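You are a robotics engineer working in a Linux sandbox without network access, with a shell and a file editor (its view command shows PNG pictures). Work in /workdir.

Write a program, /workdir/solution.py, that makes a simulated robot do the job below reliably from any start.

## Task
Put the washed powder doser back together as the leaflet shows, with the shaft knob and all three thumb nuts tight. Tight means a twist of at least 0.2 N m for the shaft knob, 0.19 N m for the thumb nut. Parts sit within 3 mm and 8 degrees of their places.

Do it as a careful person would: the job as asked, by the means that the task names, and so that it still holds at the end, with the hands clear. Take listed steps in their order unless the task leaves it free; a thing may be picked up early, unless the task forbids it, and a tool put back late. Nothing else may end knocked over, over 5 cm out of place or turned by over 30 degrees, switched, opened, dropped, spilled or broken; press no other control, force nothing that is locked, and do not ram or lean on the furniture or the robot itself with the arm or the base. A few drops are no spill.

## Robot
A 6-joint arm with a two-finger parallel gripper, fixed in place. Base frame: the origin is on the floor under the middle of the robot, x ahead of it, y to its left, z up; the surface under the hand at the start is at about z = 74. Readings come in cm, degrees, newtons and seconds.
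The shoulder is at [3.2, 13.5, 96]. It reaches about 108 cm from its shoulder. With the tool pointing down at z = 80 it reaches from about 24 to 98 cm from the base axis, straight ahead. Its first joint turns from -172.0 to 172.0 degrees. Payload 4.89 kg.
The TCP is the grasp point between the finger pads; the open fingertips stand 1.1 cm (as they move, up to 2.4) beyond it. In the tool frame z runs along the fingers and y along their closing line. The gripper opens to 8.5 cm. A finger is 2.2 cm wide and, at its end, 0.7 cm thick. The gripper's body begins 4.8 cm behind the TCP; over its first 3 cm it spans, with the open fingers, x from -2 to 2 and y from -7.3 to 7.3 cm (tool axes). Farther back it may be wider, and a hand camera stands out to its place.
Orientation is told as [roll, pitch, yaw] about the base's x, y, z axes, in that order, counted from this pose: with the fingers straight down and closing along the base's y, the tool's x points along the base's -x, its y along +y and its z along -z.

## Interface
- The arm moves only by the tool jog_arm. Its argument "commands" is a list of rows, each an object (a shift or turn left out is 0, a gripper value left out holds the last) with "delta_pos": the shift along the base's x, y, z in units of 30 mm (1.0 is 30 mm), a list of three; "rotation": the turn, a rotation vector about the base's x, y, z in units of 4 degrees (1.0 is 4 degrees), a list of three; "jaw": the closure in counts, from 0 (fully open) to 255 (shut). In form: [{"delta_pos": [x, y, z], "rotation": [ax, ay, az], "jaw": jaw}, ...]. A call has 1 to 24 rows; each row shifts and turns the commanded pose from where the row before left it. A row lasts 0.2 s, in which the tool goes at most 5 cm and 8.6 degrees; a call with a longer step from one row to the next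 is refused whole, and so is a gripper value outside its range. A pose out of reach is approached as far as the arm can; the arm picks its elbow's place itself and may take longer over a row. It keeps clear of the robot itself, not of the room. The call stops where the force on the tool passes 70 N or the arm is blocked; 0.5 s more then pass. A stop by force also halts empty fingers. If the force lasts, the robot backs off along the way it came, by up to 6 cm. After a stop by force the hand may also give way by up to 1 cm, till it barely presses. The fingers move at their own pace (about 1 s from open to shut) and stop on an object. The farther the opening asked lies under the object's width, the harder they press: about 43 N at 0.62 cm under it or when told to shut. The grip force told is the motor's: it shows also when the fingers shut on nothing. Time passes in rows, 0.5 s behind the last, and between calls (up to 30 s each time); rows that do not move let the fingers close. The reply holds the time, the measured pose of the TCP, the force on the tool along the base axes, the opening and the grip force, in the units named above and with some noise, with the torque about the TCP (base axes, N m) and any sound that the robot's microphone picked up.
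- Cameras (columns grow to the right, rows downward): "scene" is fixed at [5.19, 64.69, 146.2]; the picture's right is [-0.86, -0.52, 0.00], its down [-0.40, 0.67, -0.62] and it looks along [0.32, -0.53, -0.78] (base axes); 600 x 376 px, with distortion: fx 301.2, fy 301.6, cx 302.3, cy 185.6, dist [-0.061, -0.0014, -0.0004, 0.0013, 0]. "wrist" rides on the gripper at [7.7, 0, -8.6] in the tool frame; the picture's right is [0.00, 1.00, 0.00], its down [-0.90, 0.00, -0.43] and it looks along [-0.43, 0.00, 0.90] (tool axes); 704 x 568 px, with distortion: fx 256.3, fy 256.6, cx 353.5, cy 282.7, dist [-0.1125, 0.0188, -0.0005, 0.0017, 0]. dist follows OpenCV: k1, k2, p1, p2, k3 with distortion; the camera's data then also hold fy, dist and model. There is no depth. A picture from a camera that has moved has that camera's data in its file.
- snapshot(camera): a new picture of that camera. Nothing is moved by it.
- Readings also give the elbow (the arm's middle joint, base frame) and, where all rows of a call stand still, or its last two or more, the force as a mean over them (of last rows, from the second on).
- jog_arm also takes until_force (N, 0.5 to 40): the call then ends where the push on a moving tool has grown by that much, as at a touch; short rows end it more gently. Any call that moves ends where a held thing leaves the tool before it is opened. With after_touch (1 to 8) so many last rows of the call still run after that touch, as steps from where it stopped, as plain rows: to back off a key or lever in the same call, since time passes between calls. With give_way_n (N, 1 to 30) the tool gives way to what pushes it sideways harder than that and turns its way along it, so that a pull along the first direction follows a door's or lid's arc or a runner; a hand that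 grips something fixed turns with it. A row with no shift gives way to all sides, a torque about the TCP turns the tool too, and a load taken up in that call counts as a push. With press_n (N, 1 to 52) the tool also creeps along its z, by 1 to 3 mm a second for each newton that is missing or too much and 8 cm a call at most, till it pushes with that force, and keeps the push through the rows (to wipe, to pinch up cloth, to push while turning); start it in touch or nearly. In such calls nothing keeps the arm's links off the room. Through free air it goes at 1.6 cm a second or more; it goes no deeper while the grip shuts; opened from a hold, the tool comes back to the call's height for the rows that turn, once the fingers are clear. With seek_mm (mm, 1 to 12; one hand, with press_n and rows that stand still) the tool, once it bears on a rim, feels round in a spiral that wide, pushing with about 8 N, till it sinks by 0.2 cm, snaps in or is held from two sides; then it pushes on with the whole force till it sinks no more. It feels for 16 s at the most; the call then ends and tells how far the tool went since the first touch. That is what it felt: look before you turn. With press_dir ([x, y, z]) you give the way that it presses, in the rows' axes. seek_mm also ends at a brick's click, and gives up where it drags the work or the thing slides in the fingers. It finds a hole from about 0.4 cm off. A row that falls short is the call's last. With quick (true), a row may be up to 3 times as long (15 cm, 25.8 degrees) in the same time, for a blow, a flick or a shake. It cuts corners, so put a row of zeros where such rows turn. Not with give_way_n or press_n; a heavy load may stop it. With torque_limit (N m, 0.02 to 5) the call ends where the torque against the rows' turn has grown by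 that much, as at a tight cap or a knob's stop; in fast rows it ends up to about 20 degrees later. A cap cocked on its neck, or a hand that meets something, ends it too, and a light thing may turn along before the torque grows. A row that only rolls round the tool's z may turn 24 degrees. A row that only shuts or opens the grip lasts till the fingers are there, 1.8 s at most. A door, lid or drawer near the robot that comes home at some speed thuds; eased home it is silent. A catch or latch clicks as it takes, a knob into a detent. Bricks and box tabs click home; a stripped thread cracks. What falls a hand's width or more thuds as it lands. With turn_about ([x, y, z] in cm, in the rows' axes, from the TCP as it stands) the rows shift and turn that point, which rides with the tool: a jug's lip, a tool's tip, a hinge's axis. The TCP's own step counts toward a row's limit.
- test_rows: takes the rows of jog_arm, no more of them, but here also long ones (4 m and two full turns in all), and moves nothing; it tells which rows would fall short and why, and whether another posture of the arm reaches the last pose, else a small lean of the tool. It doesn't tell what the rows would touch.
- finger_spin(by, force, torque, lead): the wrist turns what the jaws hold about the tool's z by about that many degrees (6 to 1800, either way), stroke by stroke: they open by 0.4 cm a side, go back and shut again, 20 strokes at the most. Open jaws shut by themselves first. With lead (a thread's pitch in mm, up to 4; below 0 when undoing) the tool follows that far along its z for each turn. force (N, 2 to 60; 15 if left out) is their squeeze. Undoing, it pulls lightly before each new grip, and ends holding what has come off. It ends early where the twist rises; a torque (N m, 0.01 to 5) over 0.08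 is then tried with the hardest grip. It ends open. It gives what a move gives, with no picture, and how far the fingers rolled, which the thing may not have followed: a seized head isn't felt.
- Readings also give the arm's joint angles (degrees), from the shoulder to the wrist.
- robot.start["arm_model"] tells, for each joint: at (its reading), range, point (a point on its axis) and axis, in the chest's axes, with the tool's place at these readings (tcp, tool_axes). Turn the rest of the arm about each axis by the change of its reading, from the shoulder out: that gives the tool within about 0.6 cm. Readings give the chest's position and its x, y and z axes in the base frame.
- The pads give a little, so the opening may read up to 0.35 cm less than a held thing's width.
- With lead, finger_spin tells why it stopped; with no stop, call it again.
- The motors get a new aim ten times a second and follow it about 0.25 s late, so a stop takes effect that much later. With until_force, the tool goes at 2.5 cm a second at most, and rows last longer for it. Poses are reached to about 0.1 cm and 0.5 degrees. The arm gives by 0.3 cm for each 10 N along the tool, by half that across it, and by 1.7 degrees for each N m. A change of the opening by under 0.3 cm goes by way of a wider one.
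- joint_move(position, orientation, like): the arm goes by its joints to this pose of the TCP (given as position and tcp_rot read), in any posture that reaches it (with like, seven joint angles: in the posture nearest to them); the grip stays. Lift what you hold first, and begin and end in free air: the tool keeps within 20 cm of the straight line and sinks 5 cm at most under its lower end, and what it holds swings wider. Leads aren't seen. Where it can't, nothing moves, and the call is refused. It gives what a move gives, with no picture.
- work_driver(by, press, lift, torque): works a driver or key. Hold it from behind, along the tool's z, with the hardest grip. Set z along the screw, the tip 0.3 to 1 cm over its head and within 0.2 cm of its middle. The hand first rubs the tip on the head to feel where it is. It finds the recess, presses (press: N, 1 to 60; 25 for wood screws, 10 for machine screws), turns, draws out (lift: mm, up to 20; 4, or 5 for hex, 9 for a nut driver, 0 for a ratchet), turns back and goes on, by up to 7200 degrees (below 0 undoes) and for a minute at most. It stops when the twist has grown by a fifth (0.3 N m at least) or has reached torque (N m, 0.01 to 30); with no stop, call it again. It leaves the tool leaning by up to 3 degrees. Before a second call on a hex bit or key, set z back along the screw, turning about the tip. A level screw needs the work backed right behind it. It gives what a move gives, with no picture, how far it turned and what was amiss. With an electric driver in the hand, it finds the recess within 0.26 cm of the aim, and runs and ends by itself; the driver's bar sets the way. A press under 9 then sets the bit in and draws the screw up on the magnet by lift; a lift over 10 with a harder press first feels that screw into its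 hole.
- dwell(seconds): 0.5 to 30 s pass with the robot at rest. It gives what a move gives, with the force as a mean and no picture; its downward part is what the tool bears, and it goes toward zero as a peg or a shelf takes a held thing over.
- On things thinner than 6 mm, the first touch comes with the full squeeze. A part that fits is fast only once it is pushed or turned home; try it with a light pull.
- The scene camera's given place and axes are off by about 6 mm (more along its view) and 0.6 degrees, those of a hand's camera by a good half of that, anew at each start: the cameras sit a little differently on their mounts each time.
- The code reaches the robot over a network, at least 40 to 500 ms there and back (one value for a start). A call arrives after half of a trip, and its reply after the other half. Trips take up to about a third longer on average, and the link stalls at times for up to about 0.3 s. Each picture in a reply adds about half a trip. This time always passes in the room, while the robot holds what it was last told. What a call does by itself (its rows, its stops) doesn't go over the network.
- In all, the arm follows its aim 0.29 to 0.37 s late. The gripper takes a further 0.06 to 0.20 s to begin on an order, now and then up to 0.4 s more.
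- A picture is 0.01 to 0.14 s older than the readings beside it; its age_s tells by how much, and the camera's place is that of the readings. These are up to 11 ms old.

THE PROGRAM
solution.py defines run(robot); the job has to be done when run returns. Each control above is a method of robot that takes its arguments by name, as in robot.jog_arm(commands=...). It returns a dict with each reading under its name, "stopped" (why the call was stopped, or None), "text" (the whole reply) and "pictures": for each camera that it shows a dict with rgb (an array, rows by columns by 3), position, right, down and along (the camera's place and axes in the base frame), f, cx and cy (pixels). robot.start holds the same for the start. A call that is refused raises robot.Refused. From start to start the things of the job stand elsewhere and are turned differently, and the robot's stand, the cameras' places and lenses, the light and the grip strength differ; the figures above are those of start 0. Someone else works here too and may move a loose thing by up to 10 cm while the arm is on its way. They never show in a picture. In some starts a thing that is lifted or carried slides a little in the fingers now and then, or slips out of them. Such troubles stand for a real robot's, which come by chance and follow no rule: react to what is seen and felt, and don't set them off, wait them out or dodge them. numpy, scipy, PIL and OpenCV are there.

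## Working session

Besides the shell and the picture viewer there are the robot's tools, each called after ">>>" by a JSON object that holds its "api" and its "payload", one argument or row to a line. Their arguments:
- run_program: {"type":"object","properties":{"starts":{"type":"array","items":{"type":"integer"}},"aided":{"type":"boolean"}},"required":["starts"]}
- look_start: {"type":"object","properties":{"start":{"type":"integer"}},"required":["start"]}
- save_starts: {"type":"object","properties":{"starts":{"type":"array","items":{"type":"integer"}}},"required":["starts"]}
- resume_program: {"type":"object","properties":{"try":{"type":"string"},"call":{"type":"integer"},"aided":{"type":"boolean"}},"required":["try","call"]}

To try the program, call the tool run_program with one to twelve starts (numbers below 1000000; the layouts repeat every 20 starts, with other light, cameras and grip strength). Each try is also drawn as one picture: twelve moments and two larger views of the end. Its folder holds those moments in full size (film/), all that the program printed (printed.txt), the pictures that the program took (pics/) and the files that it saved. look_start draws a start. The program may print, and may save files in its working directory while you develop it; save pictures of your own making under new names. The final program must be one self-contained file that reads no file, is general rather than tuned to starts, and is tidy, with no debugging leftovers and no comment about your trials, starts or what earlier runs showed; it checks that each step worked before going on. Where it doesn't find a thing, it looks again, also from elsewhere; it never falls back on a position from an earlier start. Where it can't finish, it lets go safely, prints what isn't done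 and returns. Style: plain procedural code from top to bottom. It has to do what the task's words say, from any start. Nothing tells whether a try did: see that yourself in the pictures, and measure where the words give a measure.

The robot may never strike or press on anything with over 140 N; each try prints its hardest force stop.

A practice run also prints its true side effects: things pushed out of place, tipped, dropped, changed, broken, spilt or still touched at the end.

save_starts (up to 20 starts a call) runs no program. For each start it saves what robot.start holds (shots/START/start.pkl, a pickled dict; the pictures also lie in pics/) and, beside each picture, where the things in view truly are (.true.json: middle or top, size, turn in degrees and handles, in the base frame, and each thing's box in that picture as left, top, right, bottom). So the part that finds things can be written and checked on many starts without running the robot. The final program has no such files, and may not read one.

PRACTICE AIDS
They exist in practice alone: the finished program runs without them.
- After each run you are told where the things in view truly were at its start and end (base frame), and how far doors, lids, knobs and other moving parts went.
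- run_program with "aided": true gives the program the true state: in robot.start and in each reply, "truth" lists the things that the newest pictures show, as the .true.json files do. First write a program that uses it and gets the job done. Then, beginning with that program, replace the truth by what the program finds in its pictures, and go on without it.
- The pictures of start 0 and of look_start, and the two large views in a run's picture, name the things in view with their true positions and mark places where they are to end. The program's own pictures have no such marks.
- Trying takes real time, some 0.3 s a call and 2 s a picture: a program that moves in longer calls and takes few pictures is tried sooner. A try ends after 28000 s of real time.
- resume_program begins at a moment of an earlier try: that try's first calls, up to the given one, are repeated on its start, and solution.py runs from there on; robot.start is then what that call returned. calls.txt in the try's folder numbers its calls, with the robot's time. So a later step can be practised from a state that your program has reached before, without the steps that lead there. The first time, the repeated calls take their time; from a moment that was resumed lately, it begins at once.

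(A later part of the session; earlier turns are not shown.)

View /workdir/tmp/v.png

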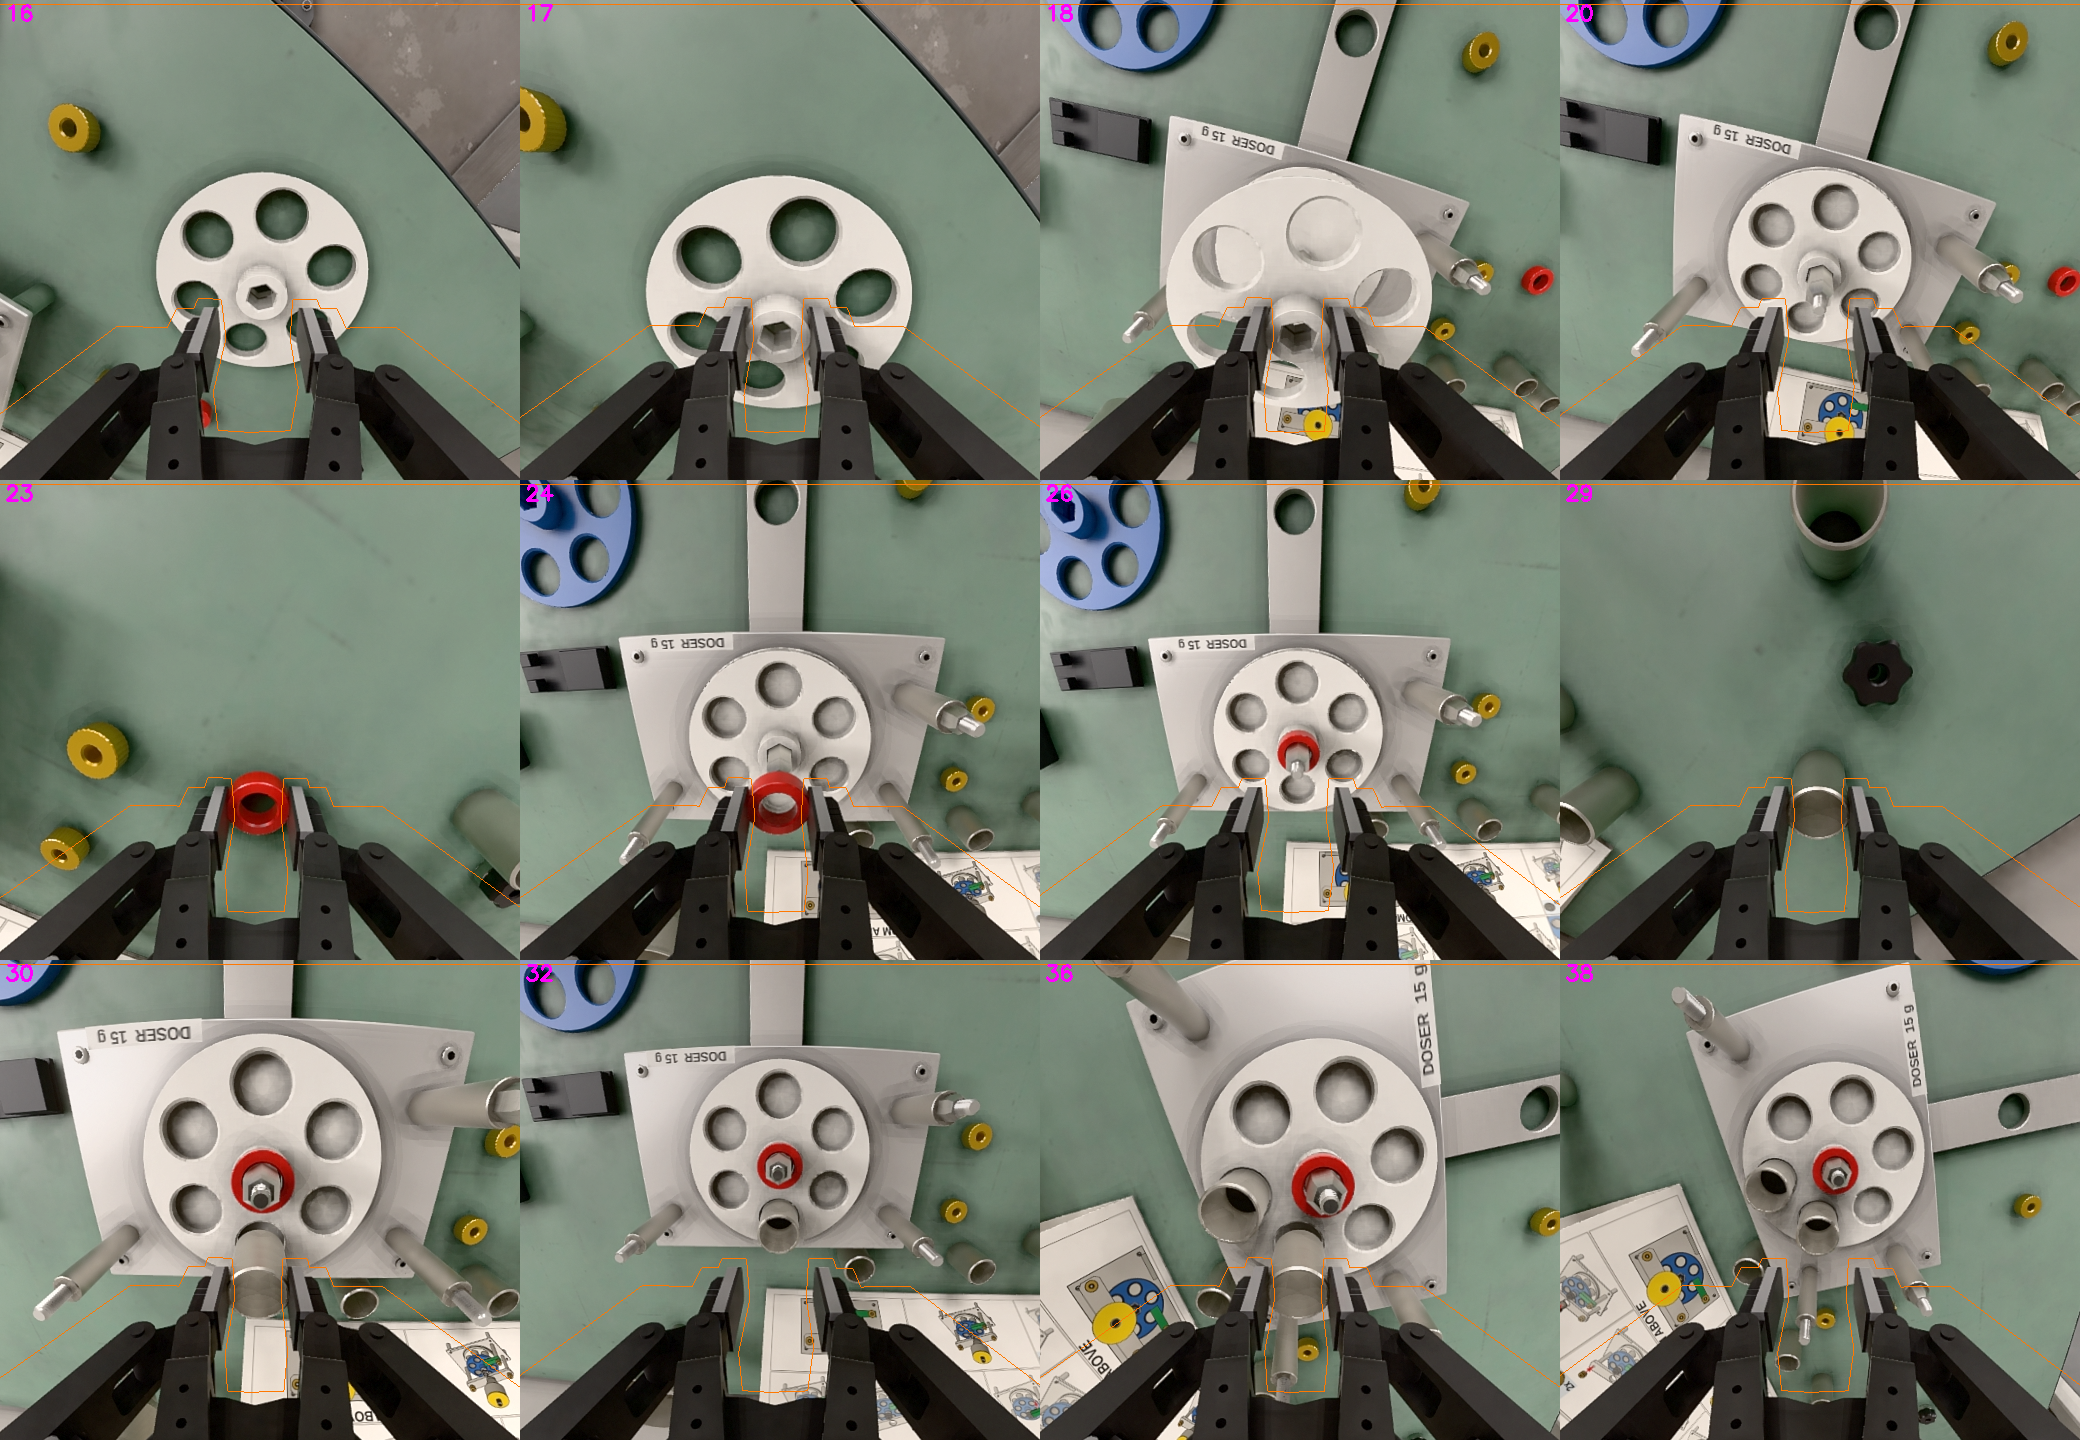

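```bash
cd /workdir && cat build.sh && wc -l src/*.py tmp/dbg.py tmp/dev.py && cat src/a_core.py src/b_pic.py src/c_fit.py
```

```text
#!/bin/bash
# usage: build.sh [STOP [state.pkl]] | build.sh final
cd /workdir
if [ "$1" = final ]; then cat src/*.py | grep -v '#DBG$' > solution.py
else
python3 - "$@" <<'P'
import sys,glob,base64,re
src=''.join(open(f).read() for f in sorted(glob.glob('src/*.py')))
stop=sys.argv[1] if len(sys.argv)>1 else '99'
res=base64.b64encode(open(sys.argv[2],'rb').read()).decode() if len(sys.argv)>2 else ''
c0=int(re.findall(r'state_(\d+)',sys.argv[2])[0]) if res else 0
open('solution.py','w').write(src+f'\nSTOP={stop}\nCALL0={c0}\nRESUME={res!r}\n'+open('tmp/dbg.py').read())
P
fi
python3 -m py_compile solution.py
   91 src/a_core.py
  150 src/b_pic.py
  170 src/c_fit.py
  180 src/d_find.py
  105 src/e_move.py
  182 src/f_plan.py
   31 src/g_seat.py
  149 src/h_hand.py
   47 src/z_run.py
   35 tmp/dbg.py
   49 tmp/dev.py
 1189 total
"""Assembles the powder doser in the order of its leaflet.

Lengths are in cm, angles in degrees, forces in N. A pose is a pair (place, rotation matrix).
The doser's frame has its origin on the table under the shaft, x away from the label, y to the left.
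"""
from types import SimpleNamespace

import cv2
import numpy as np
from scipy.spatial import Delaunay, cKDTree
from scipy.spatial.transform import Rotation

TABLE = 74.0
UP = np.array([0.0, 0.0, 1.0])
FINGERS_DOWN = np.diag([-1.0, 1.0, -1.0])
CAMERA_IN_TOOL = np.array([7.68, 0.0, -8.58])
CAMERA_SLANT = 25.5
FULL_OPENING = 8.53
SPARE = 0.9

S = SimpleNamespace()


class Hitch(Exception):
    """A step didn't go as planned."""


# ---------------------------------------------------------------- geometry

def turn(vector):
    return Rotation.from_rotvec(np.radians(vector)).as_matrix()


def turn_vector(R):
    return np.degrees(Rotation.from_matrix(R).as_rotvec())


def about_z(angle):
    return turn([0, 0, angle])


def heading(vector):
    return np.degrees(np.arctan2(vector[1], vector[0]))


def wrap(angle, period=360):
    return (angle + period / 2) % period - period / 2


def unit(vectors):
    return vectors / np.maximum(np.linalg.norm(vectors, axis=-1, keepdims=True), 1e-9)


def apart(a, b):
    return float(np.hypot(a[0] - b[0], a[1] - b[1]))


def tilt_of(R):
    return np.degrees(np.arccos(np.clip(R[2, 2], -1, 1)))


def compose(a, b):
    return a[0] + a[1] @ b[0], a[1] @ b[1]


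def invert(a):
    return -a[1].T @ a[0], a[1].T


def place(pose, points):
    return pose[0] + np.asarray(points, float) @ pose[1].T


def level_pose(x, y, z, yaw=0.0):
    return np.array([x, y, z], float), about_z(yaw)


def tool_axes(yaw, lean=0.0):
    """The tool with its camera behind it as seen along yaw, the fingers leaning ahead by lean."""
    return about_z(yaw) @ turn([0, -lean, 0]) @ FINGERS_DOWN


def tip_depth(width):
    """How far the fingertips stand beyond the TCP at this opening."""
    return 2.4 + 5.715 * (np.sqrt(1 - (width / 11.43 - 0.105) ** 2) - 0.9945)


def box_corners(x, y, z):
    return np.array([[a, b, c] for a in x for b in y for c in z], float)


# ---------------------------------------------------------------- pictures

def make_view(picture, width=None):
    """A picture with what is needed to measure in it; width is the opening, for the wrist camera."""
    view = SimpleNamespace(
        image=picture["rgb"].astype(np.float32), width=width, on_wrist=width is not None, maps={},
        origin=np.array(picture["position"], float),
        axes=Rotation.from_matrix(np.c_[picture["right"], picture["down"], picture["along"]]).as_matrix(),
        focal=np.array([picture["f"], picture.get("fy", picture["f"])]),
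        centre=np.array([picture["cx"], picture["cy"]]),
        dist=np.array(picture.get("dist", [0] * 5), float))
    if view.on_wrist:
        R = view.axes @ (turn([0, -CAMERA_SLANT, 0]) @ about_z(90)).T
        view.tool = view.origin - R @ CAMERA_IN_TOOL, R
    view.free = free_of_gripper(view)
    view.colour = balanced(view)
    return view


def camera_pose(view, mount=None):
    if not view.on_wrist:
        return view.origin, view.axes
    mount = S.mount if mount is None else mount
    return view.origin + view.axes @ mount[:3], view.axes @ turn(mount[3:])


def project(view, points, mount=None):
    """Pixels of points; those that the lens can't see come out far off the picture."""
    origin, axes = camera_pose(view, mount)
    q = (points - origin) @ axes
    depth = np.maximum(q[..., 2], 1e-3)
    x, y = q[..., 0] / depth, q[..., 1] / depth
    k1, k2, p1, p2, k3 = view.dist
    r2 = np.minimum(x * x + y * y, 5.0)
    gain = 1 + r2 * (k1 + r2 * (k2 + r2 * k3))
    u = x * gain + 2 * p1 * x * y + p2 * (r2 + 2 * x * x)
    v = y * gain + 2 * p2 * x * y + p1 * (r2 + 2 * y * y)
    return np.clip(np.stack([u, v], -1) * view.focal + view.centre, -5000, 5000)


def on_plane(view, pixels, z):
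    """Where the rays through these pixels meet the level z."""
    K = np.array([[view.focal[0], 0, view.centre[0]], [0, view.focal[1], view.centre[1]], [0, 0, 1]])
    flat = cv2.undistortPointsIter(np.array(pixels, float).reshape(-1, 1, 2), K, view.dist, None, None,
                                   (cv2.TERM_CRITERIA_COUNT, 25, 0)).reshape(-1, 2)
    origin, axes = camera_pose(view)
    rays = np.c_[flat, np.ones(len(flat))] @ axes.T
    return origin + rays * ((z - origin[2]) / np.minimum(rays[:, 2:], -1e-3))


def sample(image, pixels, how=cv2.INTER_LINEAR):
    grid = pixels.reshape(-1, 1, 2) if pixels.ndim == 2 else pixels
    values = cv2.remap(image, grid.astype(np.float32), None, how)
    return values.reshape(pixels.shape[:-1] + image.shape[2:])


def free_of_gripper(view):
    """1 where the picture shows the room, 0 where it shows the gripper."""
    free = np.ones(view.image.shape[:2], np.uint8)
    if view.on_wrist:
        half, tip = view.width / 2, tip_depth(view.width)
        pad = box_corners((-1.1, 1.1), (half - 0.05, half + 0.8), (tip - 4, tip))
        back = box_corners((-1.35, 1.35), (half + 0.4, half + 1.5), (tip - 4, tip - 1.3))
        link = np.r_[box_corners((-2, 2), (half, half + 3.1), (tip - 5.6, tip - 3.7)),
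                     box_corners((-2, 2), (0.6, 7.0), (-8.0, -7.0))]
        palm = box_corners((-3.1, 3.1), (0, 4), (-8.0, -6.2))
        for corners in (pad, back, link, palm):
            for side in (1, -1):
                pixels = project(view, place(view.tool, corners * [1, side, 1]))
                cv2.fillConvexPoly(free, cv2.convexHull(pixels.astype(np.int32)), 0)
        free[480:] = 0
    free[[0, -1]] = free[:, [0, -1]] = 0
    margin = 7 if S.calibrated or not view.on_wrist else 27
    return cv2.erode(free, np.ones((margin, margin), np.uint8)).astype(np.float32)


def greenness(colour):
    return (colour[..., 1] - (colour[..., 0] + colour[..., 2]) / 2) / (colour.sum(-1) + 30)


def balanced(view):
    """The picture scaled so that the green table has its usual colour."""
    smooth = cv2.GaussianBlur(view.image, (0, 0), 0.7)
    some = smooth[::4, ::4][view.free[::4, ::4] > 0]
    green = greenness(some)
    table = some[(green > 0.035) & (green < 0.16) & (some[:, 1] > 35)]
    if len(table) < 200:
        return smooth
    return smooth * (np.array([92, 120, 96]) / np.median(table, 0)).astype(np.float32)


def plan_grid(middle, half, step):
    """The x, y of a square of cells around middle, as an array of rows by columns by 2."""
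    line = np.arange(-half, half + step / 2, step)
    return np.stack(np.meshgrid(middle[0] + line, middle[1] + line), -1)


def plan_view(view, grid, z):
    """The picture laid onto the level z: its colours, and where it shows that level."""
    pixels = project(view, np.dstack([grid, np.full(grid.shape[:2], z)]))
    return sample(view.colour, pixels), sample(view.free, pixels) > 0.99


def ramp(values, low, high):
    return np.clip((values - low) / (high - low), 0, 1).astype(np.float32)


def spread(image, kernel):
    return cv2.filter2D(image.astype(np.float32), -1, kernel.astype(np.float32), borderType=cv2.BORDER_CONSTANT)


def mean_under(values, seen, kernel):
    """The mean of the seen values under a stencil, and the share of the stencil that was seen."""
    share = spread(seen, kernel / kernel.sum())
    return spread(values * seen, kernel / kernel.sum()) / np.maximum(share, 0.05), share


def table_colour(colour):
    green = greenness(colour)
    return (ramp(green, 0.025, 0.05) * ramp(green, 0.2, 0.15) * ramp(colour[..., 1], 20, 40)
            * (colour[..., 1] > 1.05 * colour[..., 0]))


def pale_colour(colour):
    return ramp(greenness(colour), 0.05, 0.025) * ramp(colour.min(-1), 70, 100)


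def spot_doser(view, middle, half):
    """The best match for the doser's pale plate on the green table: its score and rough pose."""
    step = 0.5
    grid = plan_grid(middle, half, step)
    colour, seen = plan_view(view, grid, TABLE + 4)
    pale, table, light = pale_colour(colour), table_colour(colour), np.log(colour.sum(-1) + 30)
    stencil = plan_grid((0, 0), 19, step)
    radius = np.linalg.norm(stencil, axis=-1)
    inner, _ = mean_under(light, seen, (radius > 5) & (radius < 7))
    outer, _ = mean_under(light, seen, (radius > 7.6) & (radius < 8.5))
    best = 0, None
    for yaw in range(0, 180, 5):
        u, v = np.moveaxis(np.abs(stencil @ about_z(yaw)[:2, :2]), -1, 0)
        outside = np.maximum(u - 8.5, v - 12.5)
        plate, share = mean_under(pale, seen, outside < -0.3)
        border, _ = mean_under(table, seen, (outside > 0.3) & (outside < 2.5))
        score = plate ** 2 * border * ramp(share, 0.3, 0.9) * (0.5 + 0.5 * ramp(inner - outer, 0, 0.15))
        cell = np.unravel_index(score.argmax(), score.shape)
        if score[cell] > best[0]:
            best = float(score[cell]), level_pose(*grid[cell], TABLE, yaw)
    return best


# ---------------------------------------------------------------- shapes, and fitting them to pictures

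# Colour mixes that are high on a thing and low beside it; ANY takes every change of colour.
ANY, LIGHT, DARK, PALE = (0, 0, 0), (0.6, 0.6, 0.6), (-0.6, -0.6, -0.6), (0.9, -0.2, 0.9)
BLUE, RED, YELLOW, GREEN = (-0.6, -0.5, 1.1), (1.1, -0.7, -0.3), (1.0, 0.1, -1.1), (-1.4, 1.2, -0.2)


def wall_edges(points, normals, low, high, mix):
    """The top and foot of an upright wall, in rows: a point, the normals of its two faces, the colour mix."""
    ones = np.ones((len(points), 1))
    return np.r_[np.c_[points, high * ones, normals, 0 * ones, ones * UP, ones * mix],
                 np.c_[points, low * ones, normals, 0 * ones, -ones * UP, ones * mix]]


def circle(radius, low, high, mix, at=(0, 0), hole=False):
    angles = np.linspace(0, 2 * np.pi, int(16 + 11 * radius), endpoint=False)
    normals = np.c_[np.cos(angles), np.sin(angles)]
    return wall_edges(at + radius * normals, -normals if hole else normals, low, high, mix)


def polygon(corners, low, high, mix, hole=False, gap=0.5):
    corners, rows = np.array(corners, float), []
    sides = np.roll(corners, -1, 0) - corners
    normals = unit(sides[:, ::-1] * [1, -1]) * (-1 if hole else 1)
    for corner, side, normal, before in zip(corners, sides, normals, np.roll(normals, 1, 0)):
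        count = max(2, int(np.linalg.norm(side) / gap))
        steps = (np.arange(count)[:, None] + 1) / (count + 1)
        rows.append(wall_edges(corner + steps * side, np.tile(normal, (count, 1)), low, high, mix))
        if not hole:
            rows += [np.r_[corner, z, normal, 0, before, 0, mix] for z in np.arange(low + gap, high - gap / 2, gap)]
    return np.vstack(rows)


def rectangle(half_x, half_y):
    return [(half_x, -half_y), (half_x, half_y), (-half_x, half_y), (-half_x, -half_y)]


def six_round(radius, first=0):
    return [radius * about_z(first + 60 * k)[:2, 0] for k in range(6)]


def star(low, high):
    angles = np.linspace(0, 2 * np.pi, 48, endpoint=False)
    points = (1.5 + 0.14 * np.cos(6 * angles))[:, None] * np.c_[np.cos(angles), np.sin(angles)]
    along = unit(np.roll(points, -1, 0) - np.roll(points, 1, 0))
    return wall_edges(points, np.c_[along[:, 1], -along[:, 0]], low, high, DARK)


def marking(corners, at, R, mix):
    """A flat figure on a face, in rows: a point, the face's normal, the way out of the figure, the colour mix."""
    points, out, face, mixes = np.split(polygon(corners, 0, 0, mix, gap=0.25), 4, axis=1)
    return np.c_[place((at, R), points), face @ R.T, out @ R.T, mixes][face[:, 2] > 0]


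def shape(*outlines, posts=(), marks=()):
    """posts are round columns (x, y, radius, foot, top) whose sides show as lines."""
    return SimpleNamespace(edges=np.vstack(outlines), posts=posts, marks=np.vstack([np.empty((0, 12)), *marks]))


POCKETS = six_round(4.8)
WIPER_POST, BRIDGE_POSTS, HOPPER_SEAT = (-4.0, 10.0), ((4.8, 10.0), (4.8, -10.0)), (4.8, 0.0)
WIPER_HOLE = -3.05
BRIDGE_RIM = [(11.6, -1.4), (11.6, 1.4), (10.8, 2.2), (-10.8, 2.2),
              (-11.6, 1.4), (-11.6, -1.4), (-10.8, -2.2), (10.8, -2.2)]

SHAPES = {
    "doser": shape(polygon(rectangle(8.5, 12.5), 3.9, 3.9, PALE), circle(7.37, 4.5, 4.5, LIGHT),
                   posts=[(*WIPER_POST, 1.0, 5.5, 10), *[(*at, 0.8, 5.5, 11) for at in BRIDGE_POSTS]]),
    "white disc": shape(circle(7.2, 0.05, 0.97, PALE), *[circle(1.645, 0.1, 0.9, PALE, at, True) for at in POCKETS]),
    "blue disc": shape(circle(7.2, 0.1, 0.75, BLUE), *[circle(1.645, 0.2, 0.7, BLUE, at, True) for at in POCKETS]),
    "ring": shape(circle(1.6, 0.12, 1.17, RED), circle(0.94, 1.17, 1.17, RED, hole=True)),
    "sleeve": shape(circle(1.6, 4.57, 4.57, LIGHT), circle(1.37, 4.57, 4.57, LIGHT, hole=True)),
    "knob": shape(star(1.0, 2.05)),
    "nut": shape(circle(1.2, 0.44, 1.57, YELLOW)),
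    "wiper": shape(polygon(rectangle(4.35, 1.1), 0, 1.2, GREEN, gap=0.25), marks=[
        marking(six_round(0.8, 30), (WIPER_HOLE, 0, 1.2), np.eye(3), DARK),
        marking(six_round(0.8, 30), (WIPER_HOLE, 0, 0), turn([180, 0, 0]), DARK),
        *[marking(rectangle(1.8, 0.6), (2.2, 0.15 * side, -0.6), turn([-90 * side, 0, 0]), DARK) for side in (1, -1)]]),
    "bridge": shape(polygon(BRIDGE_RIM, 0.95, 0.95, PALE), circle(1.67, 0.8, 0.95, PALE, hole=True),
                    *[circle(0.47, 0.9, 0.9, PALE, (x, 0), True) for x in (-10, 10)]),
    "hopper": shape(circle(4.6, 11.3, 11.3, PALE), circle(4.28, 11.3, 11.3, LIGHT, hole=True)),
    "screen": shape(circle(4.2, 0.43, 0.5, PALE)),
    "lid": shape(circle(4.7, 0.72, 0.98, YELLOW)),
}


def visible_edges(view, form, pose, mount):
    """The points of the shape's silhouette in its own frame, with their pixels, normals and colour mixes."""
    eye = place(invert(pose), camera_pose(view, mount)[0])
    points, first, second, _ = np.split(form.edges, 4, axis=1)
    grazing = ((eye - points) * first).sum(1) * ((eye - points) * second).sum(1) < 0
    facing = (unit(eye - form.marks[:, :3]) * form.marks[:, 3:6]).sum(1) > 0.55
    points, first, second, mix = np.split(np.r_[form.edges[grazing], form.marks[facing]], 4, axis=1)
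    normal, along = first + second, unit(np.cross(first, second))
    normal[grazing.sum():] = second[grazing.sum():]
    for x, y, radius, low, high in form.posts:
        toward = eye[:2] - (x, y)
        for side in (1, -1):
            out = about_z(heading(toward) + side * np.degrees(np.arccos(min(1, radius / apart(eye, (x, y))))))[:, 0]
            line = np.array([(x, y, z) + radius * out for z in np.arange(low, high, 0.15)])
            points, normal = np.r_[points, line], np.r_[normal, 0 * line + out]
            along, mix = np.r_[along, 0 * line + UP], np.r_[mix, 0 * line]
    pixels = project(view, place(pose, points), mount)
    way = project(view, place(pose, points + 0.02 * along), mount) - pixels
    across = unit(np.c_[way[:, 1], -way[:, 0]])
    opening = project(view, place(pose, points + 0.02 * normal), mount) - pixels
    across *= np.where((across * opening).sum(1, keepdims=True) < 0, -1, 1)
    seen = sample(view.free, pixels) > 0.99
    return points[seen], pixels[seen], across[seen], mix[seen]


def edge_offsets(view, pixels, across, mix, reach):
    """How far along each normal the best edge lies, in pixels, and how strong it is."""
    steps = np.arange(-reach - 1, reach + 1.01, 0.5)
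    line = pixels[:, None] + steps[None, :, None] * across[:, None]
    side = 0.7 * np.c_[across[:, 1], -across[:, 0]][:, None]
    colour = (sample(view.image, line + side, cv2.INTER_CUBIC) + sample(view.image, line - side, cv2.INTER_CUBIC)) / 2
    drop = colour[:, :-2] - colour[:, 2:]
    strength = np.where(mix.any(1)[:, None], (drop * mix[:, None]).sum(2), np.linalg.norm(drop, axis=2))
    before, here, after = strength[:, :-2], strength[:, 1:-1], strength[:, 2:]
    peaks = np.where((here >= before) & (here > after), here, 0)
    best = np.arange(len(pixels)), (peaks * np.exp(-0.5 * (steps[2:-2] / reach) ** 2)).argmax(1)
    bend = np.minimum(before[best] - 2 * here[best] + after[best], -1e-6)
    return steps[2:-2][best[1]] + np.clip(0.25 * (before[best] - after[best]) / bend, -0.3, 0.3), peaks[best]


def nudged(pose, change):
    return pose[0] + change[:3], turn(change[3:6]) @ pose[1]


ON_TABLE, FREE = (1, 1, 0, 0, 0, 10), (1, 1, 1, 10, 10, 10)


def fit(views, form, pose, slack=ON_TABLE, reaches=(5, 3, 2, 1.5), mount_slack=(0,) * 6):
    """Moves the pose (and the camera on its mount) till the shape's edges lie on those in the pictures.

    slack is how far each of the three shifts and three turns may be off. Returns the pose, the mount,
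    the share of the edge points in view that found their edge, and their number.
    """
    sigma = np.r_[slack, mount_slack, 0.3].astype(float)
    state, loose = np.zeros(13), np.flatnonzero(sigma)

    def misses(x):
        now, mount = nudged(pose, x), S.mount + x[6:12]
        return np.concatenate([((project(view, place(now, points), mount) - goals) * across).sum(1) + x[12]
                               for view, points, goals, across in pairs])

    for reach in reaches:
        pairs, weights = [], []
        for view in views:
            points, pixels, across, mix = visible_edges(view, form, nudged(pose, state), S.mount + state[6:12])
            if len(points):
                offsets, strength = edge_offsets(view, pixels, across, mix, reach)
                pairs.append((view, points, pixels + offsets[:, None] * across, across))
                weights.append(ramp(strength, 3, 12))
        if not pairs:
            return pose, S.mount, 0.0, 0
        weights = np.concatenate(weights)
        miss = misses(state)
        slopes = np.stack([(misses(state + 1e-3 * np.eye(13)[k]) - miss) / 1e-3 for k in loose], 1)
        change = np.zeros(len(loose))
        for scale in reach * np.array([1, 0.6, 0.4, 0.3, 0.25, 0.25]):
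            trust = weights / (1 + ((miss + slopes @ change) / scale) ** 2) ** 2
            normal = slopes.T @ (slopes * trust[:, None]) + np.diag(sigma[loose] ** -2.0)
            change = -np.linalg.solve(normal, slopes.T @ (trust * miss) + state[loose] / sigma[loose] ** 2)
        state[loose] += change
    support = float(np.mean(weights * (np.abs(misses(state)) < 0.8)))
    return nudged(pose, state), S.mount + state[6:12], support, len(weights)
```

```bash
cd /workdir && cat src/d_find.py src/e_move.py
```

```text
# ---------------------------------------------------------------- finding the parts

def hue_band(low, high, least):
    def measure(colour):
        hue, saturation, value = np.moveaxis(cv2.cvtColor(colour, cv2.COLOR_RGB2HSV), -1, 0)
        inside = np.abs(wrap(hue - (low + high) / 2)) < (high - low) / 2
        return inside * ramp(saturation, least - 0.1, least + 0.1) * ramp(value, 30, 50)
    return measure


def black_colour(colour):
    return ramp(colour.max(-1), 55, 35)


def holder_colour(colour):
    return ramp(colour.max(-1), 110, 90) * ramp(greenness(colour), 0.045, 0.025)


def bright_line(colour):
    light = np.log(colour[..., 0] + colour[..., 2] + 30)
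    return ramp(light - cv2.GaussianBlur(light, (0, 0), 2.5), 0, 0.15)


COLOURS = {"table": table_colour, "pale": pale_colour, "black": black_colour, "holder": holder_colour,
           "line": bright_line, "blue": hue_band(195, 235, 0.25), "red": hue_band(-20, 20, 0.45),
           "yellow": hue_band(30, 65, 0.38), "green": hue_band(122, 160, 0.5)}

COUNTS = {"lid": 1, "blue disc": 1, "white disc": 1, "screen": 1, "bridge": 1, "wiper": 1,
          "ring": 1, "nut": 3, "sleeve": 6, "hopper": 1, "knob": 1}
SIDES = {"white disc": 6, "blue disc": 6, "knob": 6, "bridge": 2, "wiper": 1}

# The room that a part takes on the table: all within FEET of its CORES.
FEET = {"lid": 4.7, "blue disc": 7.2, "white disc": 7.2, "screen": 4.2, "bridge": 2.2, "wiper": 0.8,
        "ring": 1.6, "nut": 1.2, "sleeve": 1.6, "hopper": 1.8, "knob": 1.5}
CORES = {**{kind: [(0, 0, 0)] for kind in FEET}, "bridge": [(x, 0, 0) for x in range(-9, 10)],
         "wiper": [(x, 0, 0) for x in range(-3, 4)]}

# For each round part: its colour, and the height and radii of a ring that has this colour all round.
RINGS = {"lid": ("yellow", 0.95, 2.5, 4.5), "blue disc": ("blue", 0.8, 6.5, 7.1),
         "white disc": ("pale", 1.0, 6.5, 7.1), "hopper": ("line", 11.55, 4.3, 4.7),
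         "screen": ("pale", 0.3, 2.0, 4.1), "ring": ("red", 1.2, 1.0, 1.55), "nut": ("yellow", 1.5, 0.5, 1.15),
         "sleeve": ("line", 4.6, 1.38, 1.62), "knob": ("black", 2.0, 0.5, 1.35)}


def table_view(view):
    """The view without what the doser's plate hides."""
    free = view.free.copy()
    pixels = project(view, place(S.base, polygon(rectangle(8.6, 12.6), 3.1, 3.9, ANY)[:, :3]))
    cv2.fillConvexPoly(free, cv2.convexHull(pixels.astype(np.int32)), 0)
    return SimpleNamespace(**{**vars(view), "free": free})


def fused(views, grid, z, colour):
    """How much each cell of the level z has this colour, over all views, and where any of them shows it."""
    coarse = grid[0, 0] + 8 * (grid[:len(grid) // 8 + 2, :len(grid) // 8 + 2] - grid[0, 0])
    points = np.dstack([coarse, np.full(coarse.shape[:2], z)])
    total = weight = 0
    for view in views:
        if colour not in view.maps:
            view.maps[colour] = COLOURS[colour](view.colour).astype(np.float32)
        nearness = (30 / np.linalg.norm(points - view.origin, axis=-1)) ** 3
        fine = cv2.warpAffine(np.dstack([project(view, points), nearness]).astype(np.float32),
                              8.0 * np.eye(2, 3), grid.shape[:2])
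        share = (sample(view.free, fine[..., :2]) > 0.99) * fine[..., 2]
        total, weight = total + sample(view.maps[colour], fine[..., :2]) * share, weight + share
    return total / np.maximum(weight, 1e-6), weight > 0


def peaks_of(score, grid, least, spacing, most=12):
    score, found = score.copy(), []
    while len(found) < most and score.max() > least:
        cell = np.unravel_index(score.argmax(), score.shape)
        found.append((float(score[cell]), cell))
        score[np.linalg.norm(grid - grid[cell], axis=-1) < spacing] = 0
    return found


def on_green(views, grid, radius):
    """Near 1 where a thing of this radius would be surrounded by the table."""
    step = grid[0, 1, 0] - grid[0, 0, 0]
    table, seen = fused(views, grid, TABLE, "table")
    far = np.linalg.norm(plan_grid((0, 0), radius + 4, step), axis=-1)
    return ramp(mean_under(table, seen, (far > radius + 0.5) & (far < radius + 4))[0], 0.2, 0.4)


def spot_round(kind, views, middle, half):
    colour, height, inner, outer = RINGS[kind]
    step, least = (0.15, 0.15 if kind == "hopper" else 0.3) if colour == "line" else (0.25, 0.5)
    grid = plan_grid(middle, half, step)
    values, seen = fused(views, grid, TABLE + height, colour)
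    stencil = plan_grid((0, 0), step * round((outer + 1.6) / step), step)
    far, sector = np.linalg.norm(stencil, axis=-1), np.degrees(np.arctan2(stencil[..., 1], stencil[..., 0])) // 60
    band = (far >= inner) & (far <= outer)
    sixths = np.sort([mean_under(values, seen, band & (sector == k))[0] for k in range(-3, 3)], axis=0)
    beside, _ = mean_under(values, seen, (far > outer + 0.5) & (far < outer + 1.5))
    score = (sixths[:3].mean(0) - beside) * on_green(views, grid, outer)
    return [(value, level_pose(*grid[cell], TABLE)) for value, cell in peaks_of(score, grid, least, outer)]


def spot_bridge(views, middle, half):
    grid, stencil = plan_grid(middle, half, 0.5), plan_grid((0, 0), 13.5, 0.5)
    values, seen = fused(views, grid, TABLE + 1, "pale")
    scores = []
    for yaw in range(0, 180, 4):
        u, v = np.moveaxis(np.abs(stencil @ about_z(yaw)[:2, :2]), -1, 0)
        outside = np.maximum(u - 11.6, v - 2.2)
        inside, share = mean_under(values, seen, outside < 0)
        beside, _ = mean_under(values, seen, (outside > 0.2) & (outside < 1.4))
        scores.append((inside - beside) * ramp(share, 0.1, 0.6))
    score, turned = np.max(scores, 0) * on_green(views, grid, 6), np.argmax(scores, 0)
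    return [(value, level_pose(*grid[cell], TABLE, 4 * turned[cell]))
            for value, cell in peaks_of(score, grid, 0.4, 8, 3)]


def spot_wiper(views, middle, half):
    grid = plan_grid(middle, half, 0.25)
    values, _ = fused(views, grid, TABLE + 2.2, "green")
    score = 3 * cv2.GaussianBlur(values, (0, 0), 8) * on_green(views, grid, 4)
    found = []
    for value, cell in peaks_of(score, grid, 0.25, 8, 3):
        near = (np.linalg.norm(grid - grid[cell], axis=-1) < 8) & (values > 0.2)
        _, axes = np.linalg.eigh(np.cov(grid[near].T, aweights=values[near]))
        ends = np.percentile(grid[near] @ axes, [3, 97], axis=0)
        found.append((value, level_pose(*(axes @ ends.mean(0)), TABLE, heading(axes[:, 1]))))
    return found


def spot(kind, views, middle, half):
    """Rough places where a part of this kind seems to stand, the likeliest first, each with its score."""
    if kind in RINGS:
        return spot_round(kind, views, middle, half)
    return (spot_bridge if kind == "bridge" else spot_wiper)(views, middle, half)


def showing(views, point, most):
    """The nearest of the views that show this point."""
    shown = [view for view in views if sample(view.free, project(view, point[None]))[0] > 0.99]
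    return sorted(shown, key=lambda view: np.linalg.norm(view.origin - point))[:most]


def table_slack(kind):
    return {"wiper": FREE, "hopper": (1, 1, 0.5, 0, 0, 0)}.get(kind, ON_TABLE)


def measure(kind, views, rough):
    """The exact pose of a part that was spotted, and the support that the pictures give it."""
    views, guesses = showing(views, rough[0] + UP, 4), [rough]
    if SIDES.get(kind) == 6:
        guesses = [compose(rough, level_pose(0, 0, 0, yaw)) for yaw in (0, 15, 30, 45)]
    if kind == "wiper":
        lies = [((0, 0, 1.0), (0, -13, 0)), ((0, 0, 1.6), (0, 0, 0)), ((0, 0.6, 1.3), (90, 0, 0)),
                ((0, -0.6, 1.3), (-90, 0, 0)), ((0, 0, 1.2), (180, 0, 0))]
        guesses = [compose(compose(rough, level_pose(0, 0, 0, yaw)), (np.array(at), turn(roll)))
                   for yaw in (0, 180) for at, roll in lies]
    fits = [fit(views, SHAPES[kind], guess, table_slack(kind), (8, 5, 3, 2, 1.5)) for guess in guesses]
    pose, _, support, _ = max(fits, key=lambda result: result[2])
    return pose, support


def overlap(kind, pose, other):
    """Whether a part in this pose would stand inside the other."""
    core, others = place(pose, CORES[kind]), place(other.pose, CORES[other.kind])
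    return np.linalg.norm(core[:, None, :2] - others[:, :2], axis=-1).min() < FEET[kind] + FEET[other.kind] - 0.5


def find_parts(views, middle, half):
    """Adds the parts that are still missed, and that these views show, to the loose ones."""
    views = [table_view(view) for view in views]
    for kind in COUNTS:
        for _, rough in spot(kind, views, middle, half) if missed(kind) else ():
            if missed(kind) and not any(overlap(kind, rough, part) for part in S.loose):
                pose, support = measure(kind, views, rough)
                if support > 0.5 and not any(overlap(kind, pose, part) for part in S.loose):
                    S.loose.append(SimpleNamespace(kind=kind, pose=pose, support=support))


def missed(kind):
    return COUNTS[kind] - sum(part.kind == kind for part in S.loose + S.fitted)


# ---------------------------------------------------------------- the arm

def note(reply):
    S.p = np.array(reply["position"], float)
    S.R = Rotation.from_euler("xyz", reply["tcp_rot"], degrees=True).as_matrix() @ FINGERS_DOWN
    S.width, S.force, S.joints = reply["width"], np.array(reply["ft_force"], float), reply["joint angles"]
    S.reply = reply
    return reply["stopped"]


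def jog(rows, **options):
    """Runs the rows; returns why they were stopped, or None."""
    for first in range(0, len(rows), 24):
        stopped = note(S.robot.jog_arm(commands=rows[first:first + 24], **options))
        if stopped:
            return stopped
    return None


def row(shift=(0, 0, 0), rotation=(0, 0, 0)):
    return {"delta_pos": [float(a) / 3 for a in shift], "rotation": [float(a) / 4 for a in rotation]}


def jaw_row(width):
    return {"jaw": int(np.clip(round((FULL_OPENING - width) * 30), 0, 255))}


def arm_heading(point):
    """The first joint's angle when the wrist stands over this point."""
    offset = point[:2] - S.pivot[:2]
    return heading(offset) - np.degrees(np.arcsin(13.3 / max(np.linalg.norm(offset), 14)))


def yaw_of(R):
    """The tool's yaw, its lean left aside."""
    M = R @ FINGERS_DOWN
    return np.degrees(np.arctan2(M[1, 0] - M[0, 1], M[0, 0] + M[1, 1]))


def twist(p, R):
    """How far the last joint is from its middle in this pose."""
    return wrap(yaw_of(R) - arm_heading(p - 24.2 * R[:, 2]))


def stretch(p, R):
    """The distance from shoulder to wrist in this pose; the straight arm spans 81.7."""
    wrist = p - 24.2 * R[:, 2]
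    across = about_z(arm_heading(wrist))[:, 1]
    link = unit(np.cross(R[:, 2], across))
    return float(np.linalg.norm(wrist - 10 * link - 13.3 * across - S.pivot))


def reachable(p, R, limit=81.0):
    return 19 < stretch(p, R) < limit and abs(twist(p, R)) < 166


def poses_between(start, end, step):
    """The way from pose to pose: round the robot's column, and with the last joint inside its range."""
    (p0, R0), (p1, R1) = start, end
    a0, a1 = p0 - S.pivot, p1 - S.pivot
    swing = wrap(heading(a1) - heading(a0))
    yaw0, yaw1 = yaw_of(R0), yaw_of(R1)
    spin = wrap(yaw1 - yaw0)
    spin += 360 * round((twist(p1, R1) - twist(p0, R0) + swing - spin) / 360)
    lean0 = about_z(-yaw0) @ R0
    lean = turn_vector(about_z(-yaw1) @ R1 @ lean0.T)
    count = max(1, int(np.ceil(max(np.linalg.norm(p1 - p0) * (1 + abs(swing) / 500) / step,
                                   (abs(spin) + np.linalg.norm(lean)) / 8))))
    poses = []
    for t in np.linspace(0, 1, count + 1):
        p = p0 + t * (p1 - p0)
        if abs(swing) > 40:
            p = S.pivot + about_z(swing * t) @ (a0 + t * (about_z(-swing) @ a1 - a0))
        poses.append((p, about_z(yaw0 + spin * t) @ turn(lean * t) @ lean0))
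    return poses


def rows_between(start, end, step):
    poses = poses_between(start, end, step)
    return [row(b[0] - a[0], turn_vector(b[1] @ a[1].T)) for a, b in zip(poses, poses[1:])]


def move(*poses, step=4.0, rest=0, **options):
    """Goes through the poses, pausing at each corner; returns why it was stopped, or None."""
    rows, last = [], (S.p, S.R)
    for pose in poses:
        rows += ([row()] if rows else []) + rows_between(last, pose, step)
        last = pose
    return jog(rows + [row()] * rest, **options)


def look():
    return make_view(S.robot.snapshot(camera="wrist")["pictures"]["wrist"], S.width)


def camera_at(point, yaw, lean=0.0):
    """The tool pose that puts the camera at this point, drawn toward the robot if that is out of reach."""
    R = tool_axes(yaw, lean)
    p = np.array(point, float) - R @ CAMERA_IN_TOOL
    inward = unit((S.pivot - p) * [1, 1, 0])
    while stretch(p, R) > 80 and apart(p, S.pivot) > 40:
        p = p + inward
    return p, R
```

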